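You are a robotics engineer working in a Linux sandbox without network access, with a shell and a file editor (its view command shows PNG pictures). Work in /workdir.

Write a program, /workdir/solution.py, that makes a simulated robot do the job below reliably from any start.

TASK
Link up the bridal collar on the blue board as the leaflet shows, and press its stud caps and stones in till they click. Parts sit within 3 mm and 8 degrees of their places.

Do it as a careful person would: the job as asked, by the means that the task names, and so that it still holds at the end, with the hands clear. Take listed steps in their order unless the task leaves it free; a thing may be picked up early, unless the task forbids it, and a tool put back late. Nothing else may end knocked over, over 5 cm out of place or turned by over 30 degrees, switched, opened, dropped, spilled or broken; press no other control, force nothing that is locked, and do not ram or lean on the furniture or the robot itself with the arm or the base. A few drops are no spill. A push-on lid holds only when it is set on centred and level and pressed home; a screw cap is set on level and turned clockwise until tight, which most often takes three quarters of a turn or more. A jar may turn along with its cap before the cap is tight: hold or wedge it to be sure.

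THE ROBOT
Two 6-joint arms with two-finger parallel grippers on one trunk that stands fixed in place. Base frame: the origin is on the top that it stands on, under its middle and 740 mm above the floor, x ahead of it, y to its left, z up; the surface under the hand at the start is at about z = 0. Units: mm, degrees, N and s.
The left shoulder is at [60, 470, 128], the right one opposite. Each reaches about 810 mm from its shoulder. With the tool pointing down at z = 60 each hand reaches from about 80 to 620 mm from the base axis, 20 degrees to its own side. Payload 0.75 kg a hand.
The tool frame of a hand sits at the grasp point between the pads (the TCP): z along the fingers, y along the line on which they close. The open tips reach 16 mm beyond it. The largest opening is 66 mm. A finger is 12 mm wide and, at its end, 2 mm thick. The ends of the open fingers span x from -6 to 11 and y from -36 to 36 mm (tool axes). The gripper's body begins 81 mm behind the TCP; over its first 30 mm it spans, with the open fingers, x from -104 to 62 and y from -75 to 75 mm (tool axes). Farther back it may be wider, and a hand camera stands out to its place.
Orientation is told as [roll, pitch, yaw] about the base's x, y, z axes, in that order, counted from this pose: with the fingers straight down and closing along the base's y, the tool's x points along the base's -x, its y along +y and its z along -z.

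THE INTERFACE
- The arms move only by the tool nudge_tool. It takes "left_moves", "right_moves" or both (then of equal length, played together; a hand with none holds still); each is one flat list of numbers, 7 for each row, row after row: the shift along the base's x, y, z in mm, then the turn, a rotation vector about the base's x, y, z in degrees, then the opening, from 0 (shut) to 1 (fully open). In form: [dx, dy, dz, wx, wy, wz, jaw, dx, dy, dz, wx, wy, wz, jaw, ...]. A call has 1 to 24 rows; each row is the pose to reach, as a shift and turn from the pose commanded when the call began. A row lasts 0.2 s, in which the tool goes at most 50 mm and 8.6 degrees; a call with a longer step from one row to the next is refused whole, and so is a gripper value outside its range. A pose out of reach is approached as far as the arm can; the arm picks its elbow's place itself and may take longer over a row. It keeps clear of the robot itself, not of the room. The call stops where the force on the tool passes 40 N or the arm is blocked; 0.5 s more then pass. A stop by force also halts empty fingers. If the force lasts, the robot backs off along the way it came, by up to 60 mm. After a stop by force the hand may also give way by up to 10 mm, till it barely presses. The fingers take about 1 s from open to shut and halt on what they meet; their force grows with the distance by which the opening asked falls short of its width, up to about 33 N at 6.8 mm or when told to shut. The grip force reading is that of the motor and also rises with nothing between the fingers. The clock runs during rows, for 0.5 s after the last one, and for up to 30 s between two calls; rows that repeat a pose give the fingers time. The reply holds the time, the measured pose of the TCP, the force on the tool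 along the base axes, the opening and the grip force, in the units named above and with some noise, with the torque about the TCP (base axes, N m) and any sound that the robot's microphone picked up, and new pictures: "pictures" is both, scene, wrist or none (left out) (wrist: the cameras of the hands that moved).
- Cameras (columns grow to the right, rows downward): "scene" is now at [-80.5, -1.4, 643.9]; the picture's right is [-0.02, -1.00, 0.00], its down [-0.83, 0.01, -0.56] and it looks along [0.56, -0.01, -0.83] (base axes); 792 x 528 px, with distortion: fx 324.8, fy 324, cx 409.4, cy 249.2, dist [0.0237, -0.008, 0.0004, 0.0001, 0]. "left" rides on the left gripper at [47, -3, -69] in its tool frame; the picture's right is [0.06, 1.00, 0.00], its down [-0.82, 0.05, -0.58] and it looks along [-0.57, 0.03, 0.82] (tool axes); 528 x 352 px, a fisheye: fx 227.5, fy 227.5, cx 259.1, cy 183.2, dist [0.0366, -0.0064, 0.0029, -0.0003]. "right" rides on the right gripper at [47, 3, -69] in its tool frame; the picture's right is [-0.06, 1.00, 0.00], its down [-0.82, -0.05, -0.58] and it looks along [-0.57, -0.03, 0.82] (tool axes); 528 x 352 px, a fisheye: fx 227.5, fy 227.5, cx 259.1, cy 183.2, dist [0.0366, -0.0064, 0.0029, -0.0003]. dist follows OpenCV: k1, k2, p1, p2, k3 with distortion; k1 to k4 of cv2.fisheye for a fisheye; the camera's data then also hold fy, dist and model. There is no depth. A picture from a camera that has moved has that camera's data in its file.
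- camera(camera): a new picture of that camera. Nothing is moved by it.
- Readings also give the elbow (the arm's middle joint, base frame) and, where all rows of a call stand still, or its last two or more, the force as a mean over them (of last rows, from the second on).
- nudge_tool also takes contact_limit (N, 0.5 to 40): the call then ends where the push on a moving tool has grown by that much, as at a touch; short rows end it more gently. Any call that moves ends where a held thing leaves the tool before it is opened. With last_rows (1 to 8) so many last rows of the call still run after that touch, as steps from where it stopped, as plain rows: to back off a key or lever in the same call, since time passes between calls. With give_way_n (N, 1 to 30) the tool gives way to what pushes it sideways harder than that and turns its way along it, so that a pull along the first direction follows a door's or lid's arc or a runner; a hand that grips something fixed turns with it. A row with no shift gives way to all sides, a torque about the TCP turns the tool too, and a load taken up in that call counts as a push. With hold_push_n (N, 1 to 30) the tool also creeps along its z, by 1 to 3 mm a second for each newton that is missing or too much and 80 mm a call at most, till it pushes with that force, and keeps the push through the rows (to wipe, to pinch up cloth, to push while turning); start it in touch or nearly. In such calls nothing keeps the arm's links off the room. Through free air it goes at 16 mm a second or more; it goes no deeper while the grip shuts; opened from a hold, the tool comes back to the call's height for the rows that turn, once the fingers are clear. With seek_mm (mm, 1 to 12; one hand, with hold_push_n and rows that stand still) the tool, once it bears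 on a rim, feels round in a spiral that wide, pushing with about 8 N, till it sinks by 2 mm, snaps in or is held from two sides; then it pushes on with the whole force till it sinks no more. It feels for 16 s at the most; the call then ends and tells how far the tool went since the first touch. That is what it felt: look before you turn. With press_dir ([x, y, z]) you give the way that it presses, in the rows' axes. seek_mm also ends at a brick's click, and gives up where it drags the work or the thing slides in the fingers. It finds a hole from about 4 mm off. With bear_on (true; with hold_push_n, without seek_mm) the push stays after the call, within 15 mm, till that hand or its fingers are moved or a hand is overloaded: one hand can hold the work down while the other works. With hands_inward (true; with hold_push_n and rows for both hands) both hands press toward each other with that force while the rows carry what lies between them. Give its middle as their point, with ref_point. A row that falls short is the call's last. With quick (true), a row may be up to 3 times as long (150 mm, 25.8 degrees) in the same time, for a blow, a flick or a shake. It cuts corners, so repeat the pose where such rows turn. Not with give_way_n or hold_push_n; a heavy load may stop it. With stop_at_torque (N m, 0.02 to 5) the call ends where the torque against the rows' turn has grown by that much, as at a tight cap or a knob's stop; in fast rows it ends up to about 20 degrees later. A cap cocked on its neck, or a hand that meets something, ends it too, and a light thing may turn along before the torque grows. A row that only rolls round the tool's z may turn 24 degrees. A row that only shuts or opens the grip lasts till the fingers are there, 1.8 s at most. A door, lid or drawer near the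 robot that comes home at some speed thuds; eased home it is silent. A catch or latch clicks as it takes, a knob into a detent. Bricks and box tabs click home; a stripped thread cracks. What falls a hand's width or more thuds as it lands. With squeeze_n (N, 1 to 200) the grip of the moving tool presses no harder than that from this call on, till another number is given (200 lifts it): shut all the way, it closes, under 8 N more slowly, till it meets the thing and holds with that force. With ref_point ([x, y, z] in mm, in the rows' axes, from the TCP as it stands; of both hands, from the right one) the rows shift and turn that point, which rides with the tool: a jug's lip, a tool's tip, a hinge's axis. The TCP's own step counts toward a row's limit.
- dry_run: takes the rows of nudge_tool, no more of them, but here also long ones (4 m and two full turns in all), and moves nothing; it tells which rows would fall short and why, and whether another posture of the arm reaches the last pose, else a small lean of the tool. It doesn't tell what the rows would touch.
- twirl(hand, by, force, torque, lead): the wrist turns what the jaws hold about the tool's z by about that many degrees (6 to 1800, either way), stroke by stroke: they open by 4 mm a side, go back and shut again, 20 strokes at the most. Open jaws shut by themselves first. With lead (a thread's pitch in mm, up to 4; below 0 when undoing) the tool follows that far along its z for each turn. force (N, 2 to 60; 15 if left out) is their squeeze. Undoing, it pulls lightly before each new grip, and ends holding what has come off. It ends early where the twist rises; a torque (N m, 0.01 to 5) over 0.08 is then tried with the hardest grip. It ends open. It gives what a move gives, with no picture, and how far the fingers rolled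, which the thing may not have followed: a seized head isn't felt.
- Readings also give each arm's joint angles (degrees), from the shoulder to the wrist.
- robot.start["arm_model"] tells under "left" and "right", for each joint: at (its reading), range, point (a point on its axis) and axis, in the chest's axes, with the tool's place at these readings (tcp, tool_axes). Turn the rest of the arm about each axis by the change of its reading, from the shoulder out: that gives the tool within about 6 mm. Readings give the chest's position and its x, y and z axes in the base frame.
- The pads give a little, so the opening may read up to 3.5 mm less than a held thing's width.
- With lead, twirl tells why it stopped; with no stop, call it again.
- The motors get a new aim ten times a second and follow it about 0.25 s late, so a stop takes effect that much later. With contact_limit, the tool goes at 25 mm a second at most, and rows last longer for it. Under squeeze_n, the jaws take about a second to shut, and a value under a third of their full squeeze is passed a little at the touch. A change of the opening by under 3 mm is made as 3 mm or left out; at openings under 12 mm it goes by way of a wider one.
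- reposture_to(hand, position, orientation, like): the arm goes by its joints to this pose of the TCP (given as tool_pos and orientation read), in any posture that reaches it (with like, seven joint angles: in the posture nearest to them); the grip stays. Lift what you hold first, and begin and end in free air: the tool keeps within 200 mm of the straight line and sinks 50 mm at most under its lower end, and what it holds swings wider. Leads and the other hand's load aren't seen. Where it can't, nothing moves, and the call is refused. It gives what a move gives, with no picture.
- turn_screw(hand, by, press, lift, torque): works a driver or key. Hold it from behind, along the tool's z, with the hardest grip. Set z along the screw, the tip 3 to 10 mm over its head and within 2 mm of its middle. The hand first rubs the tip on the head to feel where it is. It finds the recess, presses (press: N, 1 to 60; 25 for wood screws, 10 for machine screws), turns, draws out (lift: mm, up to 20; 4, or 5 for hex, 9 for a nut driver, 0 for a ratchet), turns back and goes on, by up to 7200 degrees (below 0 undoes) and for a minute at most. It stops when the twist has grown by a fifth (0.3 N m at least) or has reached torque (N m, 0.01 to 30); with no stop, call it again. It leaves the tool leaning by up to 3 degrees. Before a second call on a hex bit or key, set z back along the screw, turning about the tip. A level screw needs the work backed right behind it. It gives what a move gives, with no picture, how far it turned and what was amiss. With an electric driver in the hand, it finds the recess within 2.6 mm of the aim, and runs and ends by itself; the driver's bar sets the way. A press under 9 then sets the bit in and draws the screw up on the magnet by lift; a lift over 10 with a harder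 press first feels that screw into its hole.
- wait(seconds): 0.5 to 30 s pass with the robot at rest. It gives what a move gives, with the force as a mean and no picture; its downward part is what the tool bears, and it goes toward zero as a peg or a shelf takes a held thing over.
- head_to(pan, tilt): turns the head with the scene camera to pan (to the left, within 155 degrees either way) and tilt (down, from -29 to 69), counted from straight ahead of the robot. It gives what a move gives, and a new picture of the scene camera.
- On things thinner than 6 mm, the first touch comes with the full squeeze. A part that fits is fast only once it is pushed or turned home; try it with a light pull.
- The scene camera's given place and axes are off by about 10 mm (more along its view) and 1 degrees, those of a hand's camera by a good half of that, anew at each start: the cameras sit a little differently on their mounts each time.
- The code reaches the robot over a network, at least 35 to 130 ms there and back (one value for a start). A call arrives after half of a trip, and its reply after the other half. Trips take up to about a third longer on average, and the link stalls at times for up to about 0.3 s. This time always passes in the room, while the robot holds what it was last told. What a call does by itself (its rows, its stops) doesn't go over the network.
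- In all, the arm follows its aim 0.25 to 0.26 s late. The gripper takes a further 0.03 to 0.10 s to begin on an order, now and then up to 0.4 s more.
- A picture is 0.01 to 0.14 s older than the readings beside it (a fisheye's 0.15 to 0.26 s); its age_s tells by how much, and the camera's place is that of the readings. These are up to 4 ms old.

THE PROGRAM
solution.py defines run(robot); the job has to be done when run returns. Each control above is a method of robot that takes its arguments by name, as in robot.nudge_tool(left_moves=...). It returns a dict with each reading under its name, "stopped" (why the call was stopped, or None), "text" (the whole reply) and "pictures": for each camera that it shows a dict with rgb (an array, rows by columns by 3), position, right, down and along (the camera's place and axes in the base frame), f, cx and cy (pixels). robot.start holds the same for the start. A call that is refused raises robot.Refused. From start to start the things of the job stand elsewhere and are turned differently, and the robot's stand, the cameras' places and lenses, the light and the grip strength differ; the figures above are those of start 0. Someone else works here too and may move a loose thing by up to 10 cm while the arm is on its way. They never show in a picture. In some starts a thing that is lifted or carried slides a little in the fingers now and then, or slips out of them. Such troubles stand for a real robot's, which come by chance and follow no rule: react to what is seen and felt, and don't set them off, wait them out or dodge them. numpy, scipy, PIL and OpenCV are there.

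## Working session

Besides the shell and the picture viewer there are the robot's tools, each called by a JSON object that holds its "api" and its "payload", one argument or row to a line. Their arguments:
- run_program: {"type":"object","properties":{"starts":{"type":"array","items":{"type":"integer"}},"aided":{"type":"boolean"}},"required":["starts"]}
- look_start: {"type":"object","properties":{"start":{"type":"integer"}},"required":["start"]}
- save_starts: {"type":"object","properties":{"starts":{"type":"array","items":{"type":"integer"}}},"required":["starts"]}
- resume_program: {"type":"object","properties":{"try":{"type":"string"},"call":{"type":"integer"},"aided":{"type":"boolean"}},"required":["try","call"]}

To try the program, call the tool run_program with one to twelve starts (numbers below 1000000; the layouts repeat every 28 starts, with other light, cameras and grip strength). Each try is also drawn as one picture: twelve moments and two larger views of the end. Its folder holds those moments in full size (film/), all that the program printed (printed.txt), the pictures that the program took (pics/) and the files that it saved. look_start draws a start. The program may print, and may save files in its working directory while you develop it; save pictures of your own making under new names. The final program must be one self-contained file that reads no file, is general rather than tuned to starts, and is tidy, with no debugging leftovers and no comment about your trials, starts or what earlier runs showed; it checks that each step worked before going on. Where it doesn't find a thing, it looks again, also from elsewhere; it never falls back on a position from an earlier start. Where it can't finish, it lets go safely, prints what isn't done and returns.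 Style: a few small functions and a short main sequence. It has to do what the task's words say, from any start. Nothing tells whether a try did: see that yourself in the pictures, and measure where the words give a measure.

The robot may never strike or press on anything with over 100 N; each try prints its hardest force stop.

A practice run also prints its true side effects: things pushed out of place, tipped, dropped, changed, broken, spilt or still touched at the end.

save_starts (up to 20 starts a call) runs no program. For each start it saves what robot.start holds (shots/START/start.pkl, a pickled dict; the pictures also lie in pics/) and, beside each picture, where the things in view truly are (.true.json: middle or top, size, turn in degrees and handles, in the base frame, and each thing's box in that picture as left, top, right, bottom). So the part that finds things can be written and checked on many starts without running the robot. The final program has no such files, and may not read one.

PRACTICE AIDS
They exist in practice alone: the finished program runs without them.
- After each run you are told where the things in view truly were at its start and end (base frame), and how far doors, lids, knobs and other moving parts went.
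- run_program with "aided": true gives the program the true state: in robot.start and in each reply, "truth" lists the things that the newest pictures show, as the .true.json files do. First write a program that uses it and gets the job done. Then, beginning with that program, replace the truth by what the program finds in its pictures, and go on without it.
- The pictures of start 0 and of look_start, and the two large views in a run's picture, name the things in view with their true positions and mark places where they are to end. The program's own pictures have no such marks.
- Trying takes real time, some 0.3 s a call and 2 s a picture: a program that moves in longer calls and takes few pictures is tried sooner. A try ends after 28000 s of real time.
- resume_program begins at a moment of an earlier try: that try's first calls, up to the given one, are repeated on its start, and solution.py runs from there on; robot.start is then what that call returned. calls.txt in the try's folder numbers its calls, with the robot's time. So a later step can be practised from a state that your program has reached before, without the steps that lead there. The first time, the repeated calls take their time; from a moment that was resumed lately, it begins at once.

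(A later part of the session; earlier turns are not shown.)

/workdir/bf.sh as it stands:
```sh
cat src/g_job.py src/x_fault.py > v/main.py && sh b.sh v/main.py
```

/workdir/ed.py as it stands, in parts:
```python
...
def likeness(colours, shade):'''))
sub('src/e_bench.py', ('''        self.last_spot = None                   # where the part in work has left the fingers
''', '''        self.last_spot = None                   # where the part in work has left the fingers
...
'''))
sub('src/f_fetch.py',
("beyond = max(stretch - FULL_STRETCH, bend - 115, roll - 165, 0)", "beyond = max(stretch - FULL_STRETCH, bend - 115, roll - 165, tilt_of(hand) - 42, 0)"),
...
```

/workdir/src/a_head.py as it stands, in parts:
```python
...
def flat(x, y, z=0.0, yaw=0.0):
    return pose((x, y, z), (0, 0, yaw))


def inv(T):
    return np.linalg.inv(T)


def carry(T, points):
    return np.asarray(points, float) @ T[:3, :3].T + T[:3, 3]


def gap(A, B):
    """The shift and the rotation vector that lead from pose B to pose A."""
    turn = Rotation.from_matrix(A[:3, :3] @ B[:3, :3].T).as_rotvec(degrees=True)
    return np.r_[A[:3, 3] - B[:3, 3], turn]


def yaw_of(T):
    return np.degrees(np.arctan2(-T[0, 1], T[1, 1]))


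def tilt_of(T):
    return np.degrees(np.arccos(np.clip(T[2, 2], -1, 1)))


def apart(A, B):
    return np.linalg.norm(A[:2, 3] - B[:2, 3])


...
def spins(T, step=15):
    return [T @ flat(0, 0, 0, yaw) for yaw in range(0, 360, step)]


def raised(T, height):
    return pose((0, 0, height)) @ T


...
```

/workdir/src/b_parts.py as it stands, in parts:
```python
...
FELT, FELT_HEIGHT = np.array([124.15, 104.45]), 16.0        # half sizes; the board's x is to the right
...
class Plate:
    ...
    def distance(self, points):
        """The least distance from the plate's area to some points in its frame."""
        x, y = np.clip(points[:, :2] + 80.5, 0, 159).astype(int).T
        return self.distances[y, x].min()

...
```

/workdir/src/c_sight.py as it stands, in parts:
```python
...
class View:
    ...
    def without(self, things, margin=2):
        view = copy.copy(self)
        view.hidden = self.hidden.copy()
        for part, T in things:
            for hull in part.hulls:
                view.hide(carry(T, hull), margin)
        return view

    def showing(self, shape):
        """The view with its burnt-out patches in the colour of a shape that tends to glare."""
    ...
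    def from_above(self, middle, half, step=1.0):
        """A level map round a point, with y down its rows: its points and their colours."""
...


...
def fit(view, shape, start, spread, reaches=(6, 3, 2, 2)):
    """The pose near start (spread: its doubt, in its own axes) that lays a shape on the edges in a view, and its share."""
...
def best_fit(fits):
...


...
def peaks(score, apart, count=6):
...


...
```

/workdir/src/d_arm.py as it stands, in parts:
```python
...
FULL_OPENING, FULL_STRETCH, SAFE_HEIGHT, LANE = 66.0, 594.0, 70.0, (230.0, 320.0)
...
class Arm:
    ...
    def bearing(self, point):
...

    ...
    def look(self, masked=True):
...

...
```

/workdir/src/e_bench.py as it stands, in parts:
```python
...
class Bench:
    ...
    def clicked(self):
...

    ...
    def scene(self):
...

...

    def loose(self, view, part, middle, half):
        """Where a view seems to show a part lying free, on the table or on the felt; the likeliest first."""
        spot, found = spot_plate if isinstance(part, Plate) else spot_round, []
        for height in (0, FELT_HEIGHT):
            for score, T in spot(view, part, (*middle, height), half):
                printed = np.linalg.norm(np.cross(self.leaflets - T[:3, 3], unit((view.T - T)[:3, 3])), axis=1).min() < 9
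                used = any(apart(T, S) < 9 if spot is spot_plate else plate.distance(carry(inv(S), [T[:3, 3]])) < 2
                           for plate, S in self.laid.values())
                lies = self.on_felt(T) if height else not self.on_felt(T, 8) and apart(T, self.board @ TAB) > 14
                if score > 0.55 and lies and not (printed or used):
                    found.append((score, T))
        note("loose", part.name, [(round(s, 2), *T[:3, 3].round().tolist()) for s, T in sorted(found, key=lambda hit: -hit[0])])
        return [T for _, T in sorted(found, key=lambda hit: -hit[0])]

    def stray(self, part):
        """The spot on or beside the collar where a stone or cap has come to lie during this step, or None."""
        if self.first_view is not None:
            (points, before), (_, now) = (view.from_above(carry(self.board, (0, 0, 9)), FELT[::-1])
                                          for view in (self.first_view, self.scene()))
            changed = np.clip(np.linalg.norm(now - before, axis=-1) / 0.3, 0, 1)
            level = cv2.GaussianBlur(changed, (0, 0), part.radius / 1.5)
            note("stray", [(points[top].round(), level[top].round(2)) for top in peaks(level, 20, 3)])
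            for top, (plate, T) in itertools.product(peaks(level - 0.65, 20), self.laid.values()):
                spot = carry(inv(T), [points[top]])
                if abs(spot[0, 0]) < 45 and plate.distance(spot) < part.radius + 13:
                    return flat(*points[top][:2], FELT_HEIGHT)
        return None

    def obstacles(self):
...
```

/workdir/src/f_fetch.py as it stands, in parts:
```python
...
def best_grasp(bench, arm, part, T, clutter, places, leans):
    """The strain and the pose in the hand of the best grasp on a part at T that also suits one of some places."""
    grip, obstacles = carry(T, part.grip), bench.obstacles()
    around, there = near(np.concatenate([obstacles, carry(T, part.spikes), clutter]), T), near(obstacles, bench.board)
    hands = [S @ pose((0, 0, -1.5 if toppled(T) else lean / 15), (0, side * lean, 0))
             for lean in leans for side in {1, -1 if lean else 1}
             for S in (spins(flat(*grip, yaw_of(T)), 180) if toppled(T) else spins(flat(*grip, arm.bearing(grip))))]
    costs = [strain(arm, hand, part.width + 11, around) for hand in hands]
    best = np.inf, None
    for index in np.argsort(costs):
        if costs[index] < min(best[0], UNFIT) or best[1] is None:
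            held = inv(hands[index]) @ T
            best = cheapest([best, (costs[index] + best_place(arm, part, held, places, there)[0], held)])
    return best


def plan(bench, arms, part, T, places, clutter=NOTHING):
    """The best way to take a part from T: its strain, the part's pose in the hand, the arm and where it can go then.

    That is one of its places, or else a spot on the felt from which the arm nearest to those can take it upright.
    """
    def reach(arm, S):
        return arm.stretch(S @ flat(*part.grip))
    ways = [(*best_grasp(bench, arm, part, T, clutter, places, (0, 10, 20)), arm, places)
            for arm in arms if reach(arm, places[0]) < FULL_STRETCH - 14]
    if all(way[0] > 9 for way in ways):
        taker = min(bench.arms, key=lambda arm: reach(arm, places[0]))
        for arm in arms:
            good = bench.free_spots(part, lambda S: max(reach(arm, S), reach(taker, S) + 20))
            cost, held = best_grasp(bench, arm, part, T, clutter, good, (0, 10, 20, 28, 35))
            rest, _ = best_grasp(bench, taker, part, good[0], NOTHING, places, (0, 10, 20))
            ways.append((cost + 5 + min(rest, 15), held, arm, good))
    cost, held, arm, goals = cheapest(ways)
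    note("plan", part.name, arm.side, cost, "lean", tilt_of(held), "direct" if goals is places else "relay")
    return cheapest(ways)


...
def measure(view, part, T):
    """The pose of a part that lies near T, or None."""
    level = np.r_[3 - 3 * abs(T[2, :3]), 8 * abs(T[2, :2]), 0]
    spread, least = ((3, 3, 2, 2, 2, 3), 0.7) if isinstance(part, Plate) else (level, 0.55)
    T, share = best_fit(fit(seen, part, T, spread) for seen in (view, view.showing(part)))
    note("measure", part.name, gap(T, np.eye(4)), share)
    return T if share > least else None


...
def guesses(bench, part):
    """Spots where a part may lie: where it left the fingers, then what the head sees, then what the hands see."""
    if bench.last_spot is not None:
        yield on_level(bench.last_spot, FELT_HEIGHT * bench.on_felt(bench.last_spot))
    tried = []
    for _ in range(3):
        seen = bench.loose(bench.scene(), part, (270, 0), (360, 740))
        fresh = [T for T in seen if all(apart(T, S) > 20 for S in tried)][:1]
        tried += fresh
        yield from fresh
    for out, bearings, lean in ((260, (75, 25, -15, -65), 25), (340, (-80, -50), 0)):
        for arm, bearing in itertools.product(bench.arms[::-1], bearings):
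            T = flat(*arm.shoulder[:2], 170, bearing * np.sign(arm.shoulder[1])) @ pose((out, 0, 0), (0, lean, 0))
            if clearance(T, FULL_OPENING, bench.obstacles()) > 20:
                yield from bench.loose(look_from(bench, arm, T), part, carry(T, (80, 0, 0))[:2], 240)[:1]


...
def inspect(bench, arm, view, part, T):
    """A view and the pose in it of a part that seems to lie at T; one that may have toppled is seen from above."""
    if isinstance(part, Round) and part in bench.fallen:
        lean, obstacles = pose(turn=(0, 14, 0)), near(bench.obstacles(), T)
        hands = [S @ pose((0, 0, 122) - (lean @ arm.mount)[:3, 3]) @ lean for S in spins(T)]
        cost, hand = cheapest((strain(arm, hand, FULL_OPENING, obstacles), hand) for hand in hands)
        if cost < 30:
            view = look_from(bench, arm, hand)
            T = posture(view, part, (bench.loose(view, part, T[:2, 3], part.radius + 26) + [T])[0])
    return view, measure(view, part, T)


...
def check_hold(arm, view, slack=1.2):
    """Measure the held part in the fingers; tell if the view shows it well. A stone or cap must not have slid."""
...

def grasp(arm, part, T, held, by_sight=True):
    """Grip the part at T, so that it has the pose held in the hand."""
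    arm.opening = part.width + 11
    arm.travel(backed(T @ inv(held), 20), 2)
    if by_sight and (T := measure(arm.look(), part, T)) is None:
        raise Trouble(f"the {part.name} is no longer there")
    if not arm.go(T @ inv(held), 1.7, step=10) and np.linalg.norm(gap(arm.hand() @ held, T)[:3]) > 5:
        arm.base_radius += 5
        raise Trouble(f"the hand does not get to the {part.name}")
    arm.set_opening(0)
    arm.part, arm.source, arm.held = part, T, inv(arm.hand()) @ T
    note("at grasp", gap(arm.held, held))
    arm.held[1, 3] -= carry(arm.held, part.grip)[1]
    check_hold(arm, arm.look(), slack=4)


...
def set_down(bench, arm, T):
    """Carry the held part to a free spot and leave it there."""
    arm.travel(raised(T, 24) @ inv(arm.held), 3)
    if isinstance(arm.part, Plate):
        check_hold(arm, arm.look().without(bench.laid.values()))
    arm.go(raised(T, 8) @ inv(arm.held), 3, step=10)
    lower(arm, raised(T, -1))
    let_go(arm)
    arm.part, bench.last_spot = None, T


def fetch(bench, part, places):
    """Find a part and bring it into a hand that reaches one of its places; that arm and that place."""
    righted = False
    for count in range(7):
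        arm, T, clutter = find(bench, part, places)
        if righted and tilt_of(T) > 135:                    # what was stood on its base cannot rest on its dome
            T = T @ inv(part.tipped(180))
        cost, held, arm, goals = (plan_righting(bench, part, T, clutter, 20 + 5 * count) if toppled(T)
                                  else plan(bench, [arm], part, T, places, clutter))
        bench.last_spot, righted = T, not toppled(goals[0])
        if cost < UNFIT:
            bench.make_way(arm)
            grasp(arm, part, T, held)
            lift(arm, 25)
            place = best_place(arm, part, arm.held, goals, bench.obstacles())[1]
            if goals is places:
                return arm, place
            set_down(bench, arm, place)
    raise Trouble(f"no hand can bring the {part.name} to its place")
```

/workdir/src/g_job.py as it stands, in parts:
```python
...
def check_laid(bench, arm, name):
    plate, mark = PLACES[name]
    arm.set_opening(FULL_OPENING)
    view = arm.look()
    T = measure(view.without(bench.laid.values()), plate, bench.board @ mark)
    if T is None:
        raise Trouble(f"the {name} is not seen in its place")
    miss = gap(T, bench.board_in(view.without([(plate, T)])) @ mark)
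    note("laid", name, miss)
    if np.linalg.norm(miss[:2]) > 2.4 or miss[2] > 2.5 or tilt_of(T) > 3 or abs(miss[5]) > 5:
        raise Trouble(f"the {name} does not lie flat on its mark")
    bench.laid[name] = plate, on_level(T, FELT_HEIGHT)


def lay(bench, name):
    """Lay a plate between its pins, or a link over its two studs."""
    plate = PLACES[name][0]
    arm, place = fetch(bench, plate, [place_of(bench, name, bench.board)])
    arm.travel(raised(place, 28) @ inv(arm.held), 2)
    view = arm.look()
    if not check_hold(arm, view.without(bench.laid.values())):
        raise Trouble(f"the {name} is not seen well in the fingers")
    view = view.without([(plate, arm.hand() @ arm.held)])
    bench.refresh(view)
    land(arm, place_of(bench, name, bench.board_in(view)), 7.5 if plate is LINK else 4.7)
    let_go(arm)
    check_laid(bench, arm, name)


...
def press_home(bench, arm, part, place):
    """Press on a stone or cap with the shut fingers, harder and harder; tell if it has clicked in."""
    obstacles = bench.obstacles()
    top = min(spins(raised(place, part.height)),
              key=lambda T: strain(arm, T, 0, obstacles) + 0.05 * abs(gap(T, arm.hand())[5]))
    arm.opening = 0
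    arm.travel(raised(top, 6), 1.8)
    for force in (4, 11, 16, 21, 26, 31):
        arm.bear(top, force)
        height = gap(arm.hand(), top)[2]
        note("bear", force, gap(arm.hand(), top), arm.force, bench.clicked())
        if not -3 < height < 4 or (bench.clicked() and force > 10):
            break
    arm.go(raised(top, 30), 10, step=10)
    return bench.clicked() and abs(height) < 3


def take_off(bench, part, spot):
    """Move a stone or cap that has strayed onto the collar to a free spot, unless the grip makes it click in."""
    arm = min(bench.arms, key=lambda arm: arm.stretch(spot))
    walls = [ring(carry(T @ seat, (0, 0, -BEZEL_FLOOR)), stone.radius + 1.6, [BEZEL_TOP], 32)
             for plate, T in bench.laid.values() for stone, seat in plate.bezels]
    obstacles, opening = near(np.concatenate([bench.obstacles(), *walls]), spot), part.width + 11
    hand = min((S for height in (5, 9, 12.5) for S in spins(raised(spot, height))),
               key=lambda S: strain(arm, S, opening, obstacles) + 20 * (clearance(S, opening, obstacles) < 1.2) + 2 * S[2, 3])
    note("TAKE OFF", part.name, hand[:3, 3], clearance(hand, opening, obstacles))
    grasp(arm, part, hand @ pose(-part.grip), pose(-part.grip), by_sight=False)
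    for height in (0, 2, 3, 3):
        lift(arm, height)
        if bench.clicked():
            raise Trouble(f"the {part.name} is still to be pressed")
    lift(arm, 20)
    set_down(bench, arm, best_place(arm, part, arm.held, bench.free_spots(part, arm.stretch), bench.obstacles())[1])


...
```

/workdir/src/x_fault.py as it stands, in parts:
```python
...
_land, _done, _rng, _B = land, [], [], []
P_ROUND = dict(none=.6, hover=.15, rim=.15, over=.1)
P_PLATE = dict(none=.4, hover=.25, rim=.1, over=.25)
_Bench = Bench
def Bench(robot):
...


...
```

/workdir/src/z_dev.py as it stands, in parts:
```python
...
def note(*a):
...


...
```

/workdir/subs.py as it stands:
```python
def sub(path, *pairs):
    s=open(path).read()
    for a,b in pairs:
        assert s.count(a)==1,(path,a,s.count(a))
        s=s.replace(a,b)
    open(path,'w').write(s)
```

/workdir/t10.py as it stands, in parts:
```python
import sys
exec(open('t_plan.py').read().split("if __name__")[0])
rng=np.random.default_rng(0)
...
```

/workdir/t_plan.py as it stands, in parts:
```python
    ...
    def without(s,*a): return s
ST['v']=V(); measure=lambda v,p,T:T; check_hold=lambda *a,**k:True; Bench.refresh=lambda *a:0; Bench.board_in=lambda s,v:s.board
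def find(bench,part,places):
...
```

```bash
cd /workdir && cat > /tmp/e.py <<'E'
from subs import sub
sub('src/e_bench.py',
('''    def loose(self, view, part, middle, half):''','''    def uncluttered(self, view):
        """A view with the collar blanked out."""
        return view.without([*self.laid.values(), *self.seated])

    def loose(self, view, part, middle, half):'''),
("for score, T in spot(view, part, (*middle, height), half):","for score, T in spot(self.uncluttered(view), part, (*middle, height), half):"),
('''        if self.first_view is not None:
            (points, before), (_, now) = (view.from_above(carry(self.board, (0, 0, 9)), FELT[::-1])
                                          for view in (self.first_view, self.scene()))
            changed = np.clip(np.linalg.norm(now - before, axis=-1) / 0.3, 0, 1)
            level = cv2.GaussianBlur(changed, (0, 0), part.radius / 1.5)
            note("stray", [(points[top].round(), level[top].round(2)) for top in peaks(level, 20, 3)])
            for top, (plate, T) in itertools.product(peaks(level - 0.65, 20), self.laid.values()):
                spot = carry(inv(T), [points[top]])
                if abs(spot[0, 0]) < 45 and plate.distance(spot) < part.radius + 13:
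                    return flat(*points[top][:2], FELT_HEIGHT)
        return None
''','''        if self.first_view is None:
            return None
        (points, before), (_, now) = (view.from_above(carry(self.board, (0, 0, 9)), FELT[::-1])
                                      for view in (self.first_view, self.scene()))
        changed = cv2.GaussianBlur(np.clip(np.linalg.norm(now - before, axis=-1) / 0.3, 0, 1), (0, 0), part.radius / 1.5)
        spot = flat(*points.reshape(-1, 3)[changed.argmax(), :2], FELT_HEIGHT)
        note("stray", [(points[top].round(), changed[top].round(2)) for top in peaks(changed, 20, 3)])
        close = any(plate.distance(inv(T) @ spot) < part.radius + 13 and apart(T, spot) < 75 for plate, T in self.laid.values())
        return spot if close and changed.max() > 0.68 else None
'''))
E
grep -n "\.distance(" src/*.py
```

```text
src/e_bench.py:53:                used = any(apart(T, S) < 9 if spot is spot_plate else plate.distance(carry(inv(S), [T[:3, 3]])) < 2
src/e_bench.py:71:                if abs(spot[0, 0]) < 45 and plate.distance(spot) < part.radius + 13:
src/e_bench.py:89:            if (abs(rim[:, :2]) < FELT - room).all() and min(plate.distance(carry(S, rim)) for plate, S in taken) > room:
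```

```bash
cd /workdir && cat > /tmp/e.py <<'E'
from subs import sub
sub('src/e_bench.py',
('''    def loose(self, view, part, middle, half):''','''    def blanked(self, view):
        """A view without the collar as it stands."""
        return view.without([*self.laid.values(), *self.seated])

    def loose(self, view, part, middle, half):'''),
("for score, T in spot(view, part, (*middle, height), half):","for score, T in spot(self.blanked(view), part, (*middle, height), half):"),
('''        if self.first_view is not None:
            (points, before), (_, now) = (view.from_above(carry(self.board, (0, 0, 9)), FELT[::-1])
                                          for view in (self.first_view, self.scene()))
            changed = np.clip(np.linalg.norm(now - before, axis=-1) / 0.3, 0, 1)
            level = cv2.GaussianBlur(changed, (0, 0), part.radius / 1.5)
            note("stray", [(points[top].round(), level[top].round(2)) for top in peaks(level, 20, 3)])
            for top, (plate, T) in itertools.product(peaks(level - 0.65, 20), self.laid.values()):
                spot = carry(inv(T), [points[top]])
                if abs(spot[0, 0]) < 45 and plate.distance(spot) < part.radius + 13:
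                    return flat(*points[top][:2], FELT_HEIGHT)
        return None
''','''        if self.first_view is None:
            return None
        (points, before), (_, now) = (view.from_above(carry(self.board, (0, 0, 9)), FELT[::-1])
                                      for view in (self.first_view, self.scene()))
        changed = np.clip(np.linalg.norm(now - before, axis=-1) / 0.3, 0, 1)
        changed = cv2.GaussianBlur(changed, (0, 0), part.radius / 1.5)
        note("stray", [(points[top].round(), changed[top].round(2)) for top in peaks(changed, 20, 3)])
        for top, (plate, T) in itertools.product(peaks(changed - 0.68, 20, 1), self.laid.values()):
            spot = carry(inv(T), [points[top]])
            if abs(spot[0, 0]) < 45 and plate.distance(spot) < part.radius + 13:
                return flat(*points[top][:2], FELT_HEIGHT)
        return None
'''))
sub('src/f_fetch.py',
("spins(flat(*grip, arm.bearing(grip))))]","spins(T @ flat(*part.grip, arm.bearing(grip) - yaw_of(T))))]"),
("for arm in arms if reach(arm, places[0]) < FULL_STRETCH - 14]","for arm in arms if reach(arm, places[0]) < FULL_STRETCH - 14 and tilt_of(T) < 4]"),
('''    T, share = best_fit(fit(seen, part, T, spread) for seen in (view, view.showing(part)))
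    note("measure", part.name, gap(T, np.eye(4)), share)
    return T if share > least else None
''','''    S, share = best_fit(fit(seen, part, T, spread) for seen in (view, view.showing(part)))
    if isinstance(part, Plate) and share < 0.85:            # it may rest on pins, studs or another plate
        askew, better = fit(view.showing(part), part, raised(T, 4), (4, 4, 4, 8, 8, 4), (10, 6, 3, 2, 2))
        S, share = best_fit([(S, share), (askew, better - 0.1)])
    note("measure", part.name, gap(S, np.eye(4)), share, tilt_of(S))
    return S if share > least else None
'''),
("bench.loose(bench.scene(), part, (270, 0), (360, 740))","bench.loose(bench.scene(), part, (290, 0), (400, 760))"),
("    return view, measure(view, part, T)","    return view, measure(bench.blanked(view), part, T)"),
("def grasp(arm, part, T, held, by_sight=True):","def grasp(bench, arm, part, T, held, by_sight=True):"),
("measure(arm.look(), part, T)","measure(bench.blanked(arm.look()), part, T)"),
("            grasp(arm, part, T, held)","            grasp(bench, arm, part, T, held)"),
("check_hold(arm, arm.look().without(bench.laid.values()))","check_hold(arm, bench.blanked(arm.look()))"))
sub('src/g_job.py',
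("    grasp(arm, part, hand","    grasp(bench, arm, part, hand"),
("measure(view.without(bench.laid.values()), plate,","measure(bench.blanked(view), plate,"),
("check_hold(arm, view.without(bench.laid.values()))","check_hold(arm, bench.blanked(view))"),
("(4, 11, 16, 21, 26, 31)","(4, 11, 16, 21, 26)"),
("if not -3 < height < 4 or (bench.clicked() and force > 10):","if not -3 < height < 4 or (force > 10 and (bench.clicked() or height > 2.8)):"))
sub('src/x_fault.py',("P_ROUND = dict(none=.6, hover=.15, rim=.15, over=.1)","P_ROUND = dict(none=1, hover=0, rim=0, over=0)"),
("P_PLATE = dict(none=.4, hover=.25, rim=.1, over=.25)","P_PLATE = dict(none=.1, hover=.3, rim=.2, over=.4)\n_ls = list_steps\nlist_steps = lambda bench: _ls(bench)[:8]"))
sub('t_plan.py',("Bench.refresh=lambda *a:0;","Bench.refresh=lambda *a:0; Bench.blanked=lambda s,v:v;"))
E
python /tmp/e.py; sh bf.sh; grep -n "tilt_of(T) < 4" -B8 -A12 src/f_fetch.py
```

```text
51-def plan(bench, arms, part, T, places, clutter=NOTHING):
52-    """The best way to take a part from T: its strain, the part's pose in the hand, the arm and where it can go then.
53-
54-    That is one of its places, or else a spot on the felt from which the arm nearest to those can take it upright.
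55-    """
56-    def reach(arm, S):
57-        return arm.stretch(S @ flat(*part.grip))
58-    ways = [(*best_grasp(bench, arm, part, T, clutter, places, (0, 10, 20)), arm, places)
59:            for arm in arms if reach(arm, places[0]) < FULL_STRETCH - 14 and tilt_of(T) < 4]
60-    if all(way[0] > 9 for way in ways):
61-        taker = min(bench.arms, key=lambda arm: reach(arm, places[0]))
62-        for arm in arms:
63-            good = bench.free_spots(part, lambda S: max(reach(arm, S), reach(taker, S) + 20))
64-            cost, held = best_grasp(bench, arm, part, T, clutter, good, (0, 10, 20, 28, 35))
65-            rest, _ = best_grasp(bench, taker, part, good[0], NOTHING, places, (0, 10, 20))
66-            ways.append((cost + 5 + min(rest, 15), held, arm, good))
67-    cost, held, arm, goals = cheapest(ways)
68-    note("plan", part.name, arm.side, cost, "lean", tilt_of(held), "direct" if goals is places else "relay")
69-    return cheapest(ways)
70-
71-
```

```bash
cd /workdir && ls && wc -l src/*.py && cat src/a_head.py src/b_parts.py
```

```text
__pycache__
armfit.py
b.sh
ba_board.pkl
ba_board.py
ba_fing.pkl
ba_fing.py
ba_plate.pkl
ba_plate.py
bezfit.py
bf.sh
cams005.pkl
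dev.py
ed.py
explib.py
geo.py
jj.py
jl.py
mont.py
old
ov.py
pic.py
pics
plot.py
runs
shots
solution.py
src
start0
subs.py
summ.py
t1.py
t10.py
t11.py
t12.py
t13.py
t14.py
t15.py
t16.py
t17.py
t18.py
t2.py
t3.py
t4.py
t5.py
t6.py
t7.py
t8.py
t9.py
t_main.py
t_plan.py
t_scene.py
t_servo.py
t_w2.py
t_wrist.py
v
   77 src/a_head.py
  155 src/b_parts.py
  197 src/c_sight.py
  213 src/d_arm.py
  163 src/e_bench.py
  258 src/f_fetch.py
  164 src/g_job.py
   52 src/x_drop.py
   20 src/x_dry.py
   45 src/x_fault.py
   62 src/z_dev.py
 1406 total
"""Link up the bridal collar on the blue board, then press in its stud caps and stones.

The arm readings are too coarse for this work, so each hand camera is first tied to its own
fingertips and to the board. Every part is then measured in the fingers and steered onto its place.
Lengths are in mm, angles in degrees, poses are 4 x 4 matrices.
"""
import copy
import itertools

import cv2
import numpy as np
from scipy import ndimage, optimize
from scipy.spatial.transform import Rotation


class Trouble(Exception):
    """A step did not work."""


# ---------------------------------------------------------------- poses

def pose(shift=(0, 0, 0), turn=(0, 0, 0)):
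    T = np.eye(4)
    T[:3, :3] = cv2.Rodrigues(np.radians(np.asarray(turn, float)))[0]
    T[:3, 3] = shift
    return T


def flat(x, y, z=0.0, yaw=0.0):
    return pose((x, y, z), (0, 0, yaw))


def inv(T):
    return np.linalg.inv(T)


def carry(T, points):
    return np.asarray(points, float) @ T[:3, :3].T + T[:3, 3]


def gap(A, B):
    """The shift and the rotation vector that lead from pose B to pose A."""
    turn = Rotation.from_matrix(A[:3, :3] @ B[:3, :3].T).as_rotvec(degrees=True)
    return np.r_[A[:3, 3] - B[:3, 3], turn]


def yaw_of(T):
    return np.degrees(np.arctan2(-T[0, 1], T[1, 1]))


def tilt_of(T):
    return np.degrees(np.arccos(np.clip(T[2, 2], -1, 1)))


def apart(A, B):
    return np.linalg.norm(A[:2, 3] - B[:2, 3])


def on_level(T, height):
    return flat(*T[:2, 3], height, yaw_of(T))


def spins(T, step=15):
    return [T @ flat(0, 0, 0, yaw) for yaw in range(0, 360, step)]


def raised(T, height):
    return pose((0, 0, height)) @ T


def backed(T, length):
    return T @ pose((0, 0, length))


def unit(v):
    return v / (np.linalg.norm(v, axis=-1, keepdims=True) + 1e-12)

# ---------------------------------------------------------------- the kit

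FELT, FELT_HEIGHT = np.array([124.15, 104.45]), 16.0        # half sizes; the board's x is to the right
TAB = flat(0, -123)                                         # the bright tab that bolts the board down
LUG, BEZEL_TOP, BEZEL_FLOOR, STUD_TOP, CAP_SEAT = 26.5, 7.5, 2.2, 11.0, 4.5
SHADES = {"gold": (0.5, 0.5, -1), "red": (1, -1, 0), "green": (-1, 1, 0), "blue": (-1, 0, 1),
          "white": (0.2, 0.2, 0.6), "dark": (-0.33, -0.33, -0.33)}


def along_sides(corners, step):
    """Points on the sides of a closed polygon, clear of its corners, each with its side's direction."""
    points, ways = [], []
    for a, b in zip(corners, np.roll(corners, -1, 0)):
        count = int(np.linalg.norm(b - a) / step)
        points += list(np.linspace(a, b, count + 1)[1:-1])
        ways += [unit(b - a)] * (count - 1)
    return np.array(points), np.array(ways)


def ring(middle, radius, heights, count=16):
    angles = np.linspace(0, 2 * np.pi, max(count, int(radius)), endpoint=False)
    return np.concatenate([np.c_[radius * np.cos(angles), radius * np.sin(angles), 0 * angles + z] for z in heights]) + middle


class Drawing:
    """Lines that look the same from everywhere. As in all outlines, the inside is to the left of their way."""
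    blur = 1

    def __init__(self, shade, points, ways):
        self.shade, self.points, self.ways = shade, points, ways

    def outline(self, eye):
        return self.points, self.ways


class Round:
    """A stone or a stud cap: a cylinder with a dome. Its origin is in the middle of its base."""
    blur = 2.5                                              # px; the gloss washes its outline out

    def __init__(self, name, shade, contrast, radius, shoulder, height, glare=None):
        self.name, self.shade, self.contrast, self.radius, self.height = name, shade, contrast, radius, height
        self.glare, arc = glare, np.linspace(0, np.pi / 2, 12)
        profile = [(radius, 0), *zip(radius * np.cos(arc), shoulder + (height - shoulder) * np.sin(arc))]
        self.surface = np.concatenate([ring((0, 0, 0), r, [z], 48) for r, z in profile])
        self.grip = np.array([0, 0, 0.6 * shoulder])        # where the fingertips go
        self.width, self.spikes = 2 * radius, np.zeros((0, 3))
        self.hulls = [np.r_[ring((0, 0, 0), radius, (0, shoulder)), ring((0, 0, 0), 0.6 * radius, [height - 1])]]
        self.rim = self.hulls[0][:, :2]

    def tipped(self, tilt):
        """Its pose when it rests with its grip point over the origin, tipped toward x by that angle."""
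        T = pose(turn=(0, tilt, 0)) @ pose(-self.grip)
        return raised(T, -carry(T, self.surface)[:, 2].min())

    def outline(self, eye):
        across = unit(np.cross((1e-6, 0, 1), eye))
        rays = (self.surface - eye) @ np.transpose([across, np.cross(unit(eye), across), -unit(eye)])
        seen = rays[:, :2] / rays[:, 2:]
        hull = np.pad(cv2.convexHull(np.float32(seen), returnPoints=False).ravel(), (0, 1), "wrap")
        run = np.r_[0, np.linalg.norm(np.diff(seen[hull], axis=0), axis=1).cumsum()]
        points = np.transpose([np.interp(np.arange(60) / 60, run / run[-1], axis) for axis in self.surface[hull].T])
        return points, unit(np.roll(points, -1, 0) - np.roll(points, 1, 0))


class Plate:
    """A gold plate. Its origin is under the middle of the line through its lugs, and its tip points along -y."""
    shade, glare, height, blur = "gold", (1.5, 1.25, 0.6), STUD_TOP, 1

    def __init__(self, name, flank, bezels, studs=(), eyes=(), wire=0):
        self.name, self.width = name, 2 * bezels[0][0].radius + 3.2
        self.grip = np.array([0, bezels[0][1], 3.7])        # it is held by the wall of its first bezel
        self.bezels = [(stone, flat(0, y, BEZEL_FLOOR)) for stone, y in bezels]
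        self.studs = [(CAP, flat(side * LUG, 0, CAP_SEAT)) for side in studs]
        self.spikes = np.concatenate([ring((0, y, 0), stone.radius + 1.6, [BEZEL_TOP]) for stone, y in bezels[1:]]
                                     + [ring((side * LUG, 0, 0), 2, [STUD_TOP]) for side in studs]
                                     + [ring((side * 23, 0, 0), 5, [CAP_SEAT + 1]) for side in eyes])
        half = np.array([(11, 12), (17, 3)] + flank, float)
        self.corners = np.r_[half, (half * (-1, 1))[-2::-1]]
        self.stencil = self.draw(studs + eyes, eyes, wire)
        rims = [rim[:, 0] / 10 - 80 for rim in cv2.findContours(self.stencil, cv2.RETR_LIST, cv2.CHAIN_APPROX_NONE)[0]]
        self.rim = np.concatenate([rim[::18] for rim in rims])
        self.ways = np.concatenate([unit(np.roll(rim, 7, 0) - np.roll(rim, -7, 0))[::18] for rim in rims])
        self.top = np.where(abs(self.rim[:, 0]) > 17.5, 4.4 if eyes else 2.0, 2.0) + 0.5 * (self.rim[:, 0] * wire > 17.5)
        self.distances = cv2.distanceTransform(1 - self.stencil, cv2.DIST_L2, 5)[::10, ::10] / 10
        flanks = (self.rim[:, 0] < -17.5, abs(self.rim[:, 0]) <= 17.5, self.rim[:, 0] > 17.5)
        self.hulls = [np.r_[np.insert(self.rim[flank], 2, 0, 1), np.insert(self.rim[flank], 2, 4, 1)] for flank in flanks]

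    def distance(self, points):
        """The least distance from the plate's area to some points in its frame."""
        x, y = np.clip(points[:, :2] + 80.5, 0, 159).astype(int).T
        return self.distances[y, x].min()

    def draw(self, lugs, eyes, wire):
        """The plate's area at ten pixels to the mm, with its origin in the middle."""
        def at(*points):
            return np.round((np.array(points) + 80) * 10).astype(np.int32)
        stencil = np.zeros((1600, 1600), np.uint8)
        cv2.fillPoly(stencil, [at(*self.corners)], 1)
        for side in lugs:
            cv2.line(stencil, *at((0, 0), (side * LUG, 0)), 1, 78)
            cv2.circle(stencil, *at((side * LUG, 0)), 65, 1, -1)
        for side in eyes:
            cv2.circle(stencil, *at((side * LUG, 0)), 24, 0, -1)
        if wire:
            bow = np.array([(16, -2.6), (25.8, -0.8), (35.7, 2.6), (45.6, 7.2), (57, 14.4), (60.9, 17.4)]) * (wire, 1)
            cv2.polylines(stencil, [at(*bow[:-1])], False, 1, 30)
            cv2.circle(stencil, *at(bow[-1]), 55, 1, -1)
            cv2.circle(stencil, *at(bow[-1]), 25, 0, -1)
        return stencil

    def outline(self, eye):
        facing = ((eye[:2] - self.rim) * self.ways[:, ::-1] * (1, -1)).sum(1) > 0
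        return np.c_[self.rim, self.top - 0.7 * facing], np.c_[self.ways, 0 * self.top]


CAP = Round("stud cap", "gold", 0.45, 6.2, 7.0, 11.0)
WHITE = Round("white stone", "white", 0.75, 6.5, 10.5, 14.0, glare=(1.9, 1.9, 1.9))
RED = Round("red stone", "red", 0.6, 11.0, 10.5, 16.0)
BLUE = Round("blue stone", "blue", 0.33, 8.0, 10.5, 15.0)
GREEN = Round("green stone", "green", 0.22, 9.5, 10.5, 16.0)
SHORT, LONG = [(17, -18), (0, -38)], [(17, -22), (11, -64), (0, -74)]
PENDANT = Plate("pendant plate", LONG, [(WHITE, -32.8), (WHITE, -55.9), (RED, -5.8)], studs=(-1, 1))
LEFT_END = Plate("left end plate", SHORT, [(BLUE, -7.9)], studs=(1,), wire=-1)
RIGHT_END = Plate("right end plate", SHORT, [(BLUE, -7.9)], studs=(-1,), wire=1)
LINK = Plate("link plate", SHORT, [(GREEN, -7.9)], eyes=(-1, 1))

PLACES = {"pendant": (PENDANT, flat(0, -23.2)),
          "right end": (RIGHT_END, flat(83.06, 28.68, yaw=64)), "left end": (LEFT_END, flat(-83.06, 28.68, yaw=-64)),
          "right link": (LINK, flat(48.97, -9.14, yaw=32)), "left link": (LINK, flat(-48.97, -9.14, yaw=-32))}
FELT_EDGE = Drawing("blue", *along_sides(np.array([(1, 1, 0), (-1, 1, 0), (-1, -1, 0), (1, -1, 0)]) * np.r_[FELT, 0], 6))
MARKS = Drawing("line", *np.concatenate([along_sides(carry(place, np.insert(plate.corners, 2, 0, 1)), 2.5)
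                                         for plate, place in PLACES.values()], 1))

# A hand's frame lies between its fingertips: z up the fingers, y along their travel, x away from its camera.
FINGER_EDGES = (((-5.64, 3.01, 2.27), (-14.28, 22.4, 46.29), 20), ((0.7, -0.02, 0.01), (-3.62, 0.06, -0.14), 5),
                ((27.83, 6.46, 63.15), (5.97, 0.37, 3.69), 30))
FINGER_HULL = np.array([(4.7, 0, 0), (-4.9, 0, 0), (-5.2, 2, 0), (-14.3, 22.4, 46.3), (-20, 40, 59), (3, 60, 77),
                        (33, 8, 77)])


def finger_edges(opening):
    points = np.concatenate([np.linspace(*edge) for edge in FINGER_EDGES]) + (0, opening / 2, 0)
    ways = np.concatenate([[unit(np.subtract(a, b))] * count for a, b, count in FINGER_EDGES])
    return Drawing("dark", np.r_[points, points * (1, -1, 1)], np.r_[ways, ways * (-1, 1, -1)])


def clearance(hand, opening, points):
    """The least distance from a hand's fingers, body and camera to some points."""
    x, y, z = carry(inv(hand), points).T
    fingers = np.max([abs(y) - opening / 2 - 2 - 0.44 * z, x - 5 - 0.38 * z, -x - 5 - 0.2 * z, -z, z - 97], 0)
    body = np.max([abs(y) - 75, x - 107, -x - 60, 97 - z], 0)
    camera = np.max([abs(y) - 25, x + 25, -x - 66, 68 - z], 0)
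    return min(fingers.min(), body.min() - 8, camera.min() - 8)
```

```bash
cd /workdir && cat src/c_sight.py
```

```text
# ---------------------------------------------------------------- pictures

class View:
    """A picture taken from pose T, scaled so that the grey table reads about 1 in each colour."""

    def __init__(self, picture, T, grey=(100, 100, 100)):
        self.lens, self.T, self.grey = picture, T, grey
        self.rgb = picture["rgb"].astype(np.float32) / np.float32(grey)
        self.hidden = np.zeros(self.rgb.shape[:2], np.uint8)
        if picture["model"] == "fisheye":
            self.hidden = 1 - cv2.circle(self.hidden, (round(picture["cx"]), round(picture["cy"])), 255, 1, -1)

    def pixels(self, points):
        x, y, z = np.moveaxis(carry(inv(self.T), points), -1, 0)
        k, r = self.lens["dist"], np.hypot(x, y) + 1e-9
        if self.lens["model"] == "fisheye":
            angle = np.arctan2(r, z)
            scale = angle * np.polyval([*k[::-1], 1], angle ** 2) / r
        else:
            slope = np.minimum(r / np.maximum(z, 1e-3), 2)
            scale = slope * np.polyval([k[1], k[0], 1], slope ** 2) / r
        return np.stack([self.lens["f"] * scale * x + self.lens["cx"], self.lens["fy"] * scale * y + self.lens["cy"]], -1)

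    def hide(self, points, margin=2):
        hull = cv2.convexHull(self.pixels(points).round().astype(np.int32))
        cv2.polylines(cv2.fillPoly(self.hidden, [hull], 1), [hull], True, 1, 2 * margin)

    def without(self, things, margin=2):
        view = copy.copy(self)
        view.hidden = self.hidden.copy()
        for part, T in things:
            for hull in part.hulls:
                view.hide(carry(T, hull), margin)
        return view

    def showing(self, shape):
        """The view with its burnt-out patches in the colour of a shape that tends to glare."""
        if shape.glare is None:
            return self
        view = copy.copy(self)
        level = self.lens["rgb"] / np.maximum(self.lens["rgb"].max((0, 1)), np.float32(232))
        burnt = np.clip((level[..., np.array(shape.glare) > 1].min(-1, keepdims=True) - 0.92) / 0.06, 0, 1)
        view.rgb = self.rgb + burnt * (np.float32(shape.glare) - self.rgb)
        return view

    def colours(self, pixels):
        """The colours at an array of pixel positions; NaN where nothing is seen."""
        shown = np.where(self.hidden[..., None], np.float32(np.nan), self.rgb)
        return cv2.remap(shown, pixels.astype(np.float32), None, cv2.INTER_LINEAR, borderValue=(np.nan,) * 3)

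    def from_above(self, middle, half, step=1.0):
        """A level map round a point, with y down its rows: its points and their colours."""
        x, y = np.meshgrid(*[np.arange(-size, size + 0.01, step) for size in np.broadcast_to(half, 2)])
        points = np.dstack([x, y, 0 * x]) + middle
        return points, self.colours(self.pixels(points))


def find_edges(view, shade, pixels, normals, reach):
    """How far along each normal the shade falls off (or a thin white line lies), and how sharply."""
    steps = np.arange(-reach - 4, reach + 4.1, 0.5)
    colours = view.colours(pixels[:, None] + normals[:, None] * steps[:, None])
    if shade == "line":
        level = colours[..., ::2].min(-1)
        sharp = (level - (np.roll(level, 5, 1) + np.roll(level, -5, 1)) / 2) / 2
        sharp = ndimage.gaussian_filter1d(sharp, 1.0, radius=2)
    else:
        sharp = -2 * ndimage.gaussian_filter1d(colours @ SHADES[shade], 1.5, order=1, radius=4)
    if shade == "dark":
        sharp *= np.roll(colours.mean(-1), 5, 1) < 0.6
    best = np.nan_to_num(sharp * (1 - 0.4 * (steps / reach) ** 2))[:, 8:-8].argmax(1) + 8
    before, peak, after = np.take_along_axis(sharp, best[:, None] + (-1, 0, 1), 1).T
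    offsets = steps[best] + 0.25 * (before - after) / np.minimum(before - 2 * peak + after, -1e-6)
    strength = np.where(abs(offsets - steps[best]) < 0.75, peak, 0)
    return np.nan_to_num(offsets), np.where(np.isnan(sharp[:, len(steps) // 2]), np.nan, strength)


def match(view, shape, T, reach):
    """Pair a shape's outline at pose T with the edges near it; also the share of its visible part that has one."""
    points, ways = shape.outline(carry(inv(T), view.T[:3, 3]))
    pixels = view.pixels(carry(T, points))
    normals = unit(view.pixels(carry(T, points + 0.1 * ways)) - pixels)[:, ::-1] * (-1, 1)
    offsets, strength = find_edges(view, shape.shade, pixels, normals, reach)
    found = strength > 0.035
    seen = np.isfinite(strength).sum()
    share = (found & (abs(offsets) < shape.blur)).sum() / max(seen, len(points) / 4)
    return points[found], (pixels + normals * offsets[:, None])[found], normals[found], share


def fit(view, shape, start, spread, reaches=(6, 3, 2, 2)):
    """The pose near start (spread: its doubt, in its own axes) that lays a shape on the edges in a view, and its share."""
    def moved(x):
        return start @ pose(*(x * spread).reshape(2, 3))

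    def misses(x):
        return ((view.pixels(carry(moved(x), points)) - pixels) * normals).sum(1)
    x = np.zeros(6)
    for reach in reaches:
        points, pixels, normals, _ = match(view, shape, moved(x), reach)
        for noise in np.array([0.6, 0.4, 0.25, 0.2]) * reach:
            miss = misses(x)
            J = np.transpose([(misses(x + 1e-3 * d) - miss) / 1e-3 for d in np.eye(6)])
            weight = 0.25 / (noise ** 2 + miss ** 2)
            x -= np.linalg.solve(J.T * weight @ J + np.eye(6), J.T * weight @ miss + x)
    return moved(x), match(view, shape, moved(x), 1 + shape.blur)[-1]


def best_fit(fits):
    return max(fits, key=lambda found: found[1])


def posture(view, part, T):
    """The pose of a stone or cap near T, upright or toppled, from a view straight down on it."""
    def agreement(S):
        points, pixels, normals, _ = match(view, part, S, 3)
        miss = ((pixels - view.pixels(carry(S, points))) * normals).sum(1)
        return np.exp(-2 * (miss - np.median(miss)) ** 2).sum() if len(miss) else 0
    standing = fit(view, part, T, (3, 3, 2, 0, 0, 0))[0]
    lying = [fit(view, part, S @ part.tipped(90), (2, 3, 3, 10, 0, 0), (4, 2, 2))[0]
             for S in spins(on_level(standing, T[2, 3]), 20)]
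    best = max([standing] + lying, key=agreement)
    points, colours = view.from_above(carry(standing, (0, 0, part.height - 2)), part.radius, 0.5)
    out = np.linalg.norm(points[..., :2] - standing[:2, 3], axis=-1) / part.radius
    middle, edge = colours[out < 0.45], colours[abs(out - 0.78) < 0.08]
    gleam = middle.mean() - edge.mean()
    dull = gleam < (0.045 if part is WHITE else 0.1) and (middle * view.grey).mean() < 240
    tilt = 90 if best is not standing else 180 if dull else 0                       # the dome always has a highlight
    note("posture", part.name, tilt, agreement(standing), agreement(best), gleam)
    return flat(*carry(best, part.grip)[:2], T[2, 3], yaw_of(best)) @ part.tipped(tilt)


def likeness(colours, shade):
    """How strongly each colour has a shade and no other."""
    r, g, b = np.moveaxis(np.nan_to_num(colours), -1, 0)
    return {"gold": np.minimum(np.minimum(g - b, 2 * (r - b)), 3 * (g - b) - 1.5 * (r - g)),
            "red": np.minimum(r - g, r - g - 3 * (g - b)), "green": g - np.maximum(r, b), "blue": b - np.maximum(r, g),
            "white": np.minimum(np.minimum(r, g), b)}[shade]


def peaks(score, apart, count=6):
    tops = np.argwhere((score == ndimage.maximum_filter(score, apart)) & (score > 0))
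    return [tuple(top) for top in tops[np.argsort(-score[tuple(tops.T)])][:count]]


def spot_round(view, part, middle, half):
    """Likely poses of a stone or cap on the level through middle, each after its score."""
    points, colours = view.showing(part).from_above(np.add(middle, (0, 0, 0.7 * part.height)), half, 1.5)
    level = cv2.GaussianBlur(likeness(colours, part.shade), (0, 0), part.radius / 4)
    size = round((part.radius + 11) / 1.5)
    ring = cv2.circle(np.zeros((2 * size + 1,) * 2, np.uint8), (size, size), size, 1)
    score = level - np.maximum(cv2.dilate(level, ring, borderValue=9), np.median(level[np.isfinite(colours[..., 0])]))
    return [(score[top] / part.contrast, flat(*points[top][:2], middle[2])) for top in peaks(score, 13)]


def spot_plate(view, part, middle, half, step=2.0):
    """Likely poses of a plate on the level through middle, each after its score."""
    view = view.showing(part)
    points, colours = view.from_above(np.add(middle, (0, 0, 2)), half, step)
    level = np.where(np.isnan(colours[..., 0]), np.float32(0.5), np.clip(likeness(colours, "gold") / 0.7, 0, 1))
    size = 2 * round(80 / step) + 1
    inside = cv2.resize(part.stencil.astype(np.float32), (size, size), interpolation=cv2.INTER_AREA)
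    outside = cv2.dilate(inside, np.ones((2 * round(8 / step) + 1,) * 2)) - inside
    mask = inside / inside.sum() - outside / outside.sum()
    yaws = np.arange(0, 360, 6)
    scores = np.array([cv2.filter2D(level, -1, ndimage.rotate(mask, -yaw, reshape=False, order=1),
                                    borderType=cv2.BORDER_CONSTANT) for yaw in yaws])
    score, found = scores.max(0), []
    for top in peaks(score - 0.2, round(50 / step), 10):
        start = flat(*points[top][:2], middle[2], yaws[scores[(...,) + top].argmax()])
        T, share = fit(view, part, start, (3, 3, 5, 6, 6, 5), (6, 4, 2, 2))
        found.append((share, flat(*T[:2, 3], middle[2], yaw_of(T))))
    return found


def spot_board(view):
    """The pose of the felt in a picture of the whole table."""
    points, colours = view.from_above((260, 0, FELT_HEIGHT), (260, 400), 2.0)
    blue = (likeness(colours, "blue") > 0.1 * np.nan_to_num(colours[..., 2])).astype(np.float32)
    inside = cv2.blur(blue, tuple(FELT[::-1].astype(int)))
    start = flat(*points[np.unravel_index(inside.argmax(), inside.shape)], -90)
    return fit(view, FELT_EDGE, start, (20, 20, 12, 1.2, 1.2, 10), (12, 6, 3, 2, 2))


def spot_leaflets(view, board):
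    """Points on the leaflets that lean at the back of the table, found from the bright edges at their feet."""
    points, colours = view.from_above((540, 0, 0), (200, 780), 4.0)
    level = ndimage.median_filter(likeness(colours, "white"), (15, 1))
    rise = (level[:, 3:] > 1.2 * level[:, :-3]) & (level[:, :-3] > 0.55) & (level[:, 3:] > 1.1)
    rise &= (abs(carry(inv(board), points[:, 3:])[..., :2]) > FELT + 35).any(-1)
    first = ndimage.grey_closing(np.where(rise.any(1), rise.argmax(1), rise.shape[1]), 15)
    outline, seen = points[np.arange(len(points)), first + 1], first < rise.shape[1]
    straight = abs(first - [np.roll(first, 3), np.roll(first, -3)]) < 3
    feet, corners = outline[seen & straight.any(0)], outline[seen & (straight[0] != straight[1])]
    faces = [feet + (0.45 * height, 0, height) for height in range(0, 270, 15)]
    sides = [corners + (back, 0, height) for back in range(15, 140, 20) for height in range(0, 2 * back, 25)]
    return np.concatenate(faces + sides)
```

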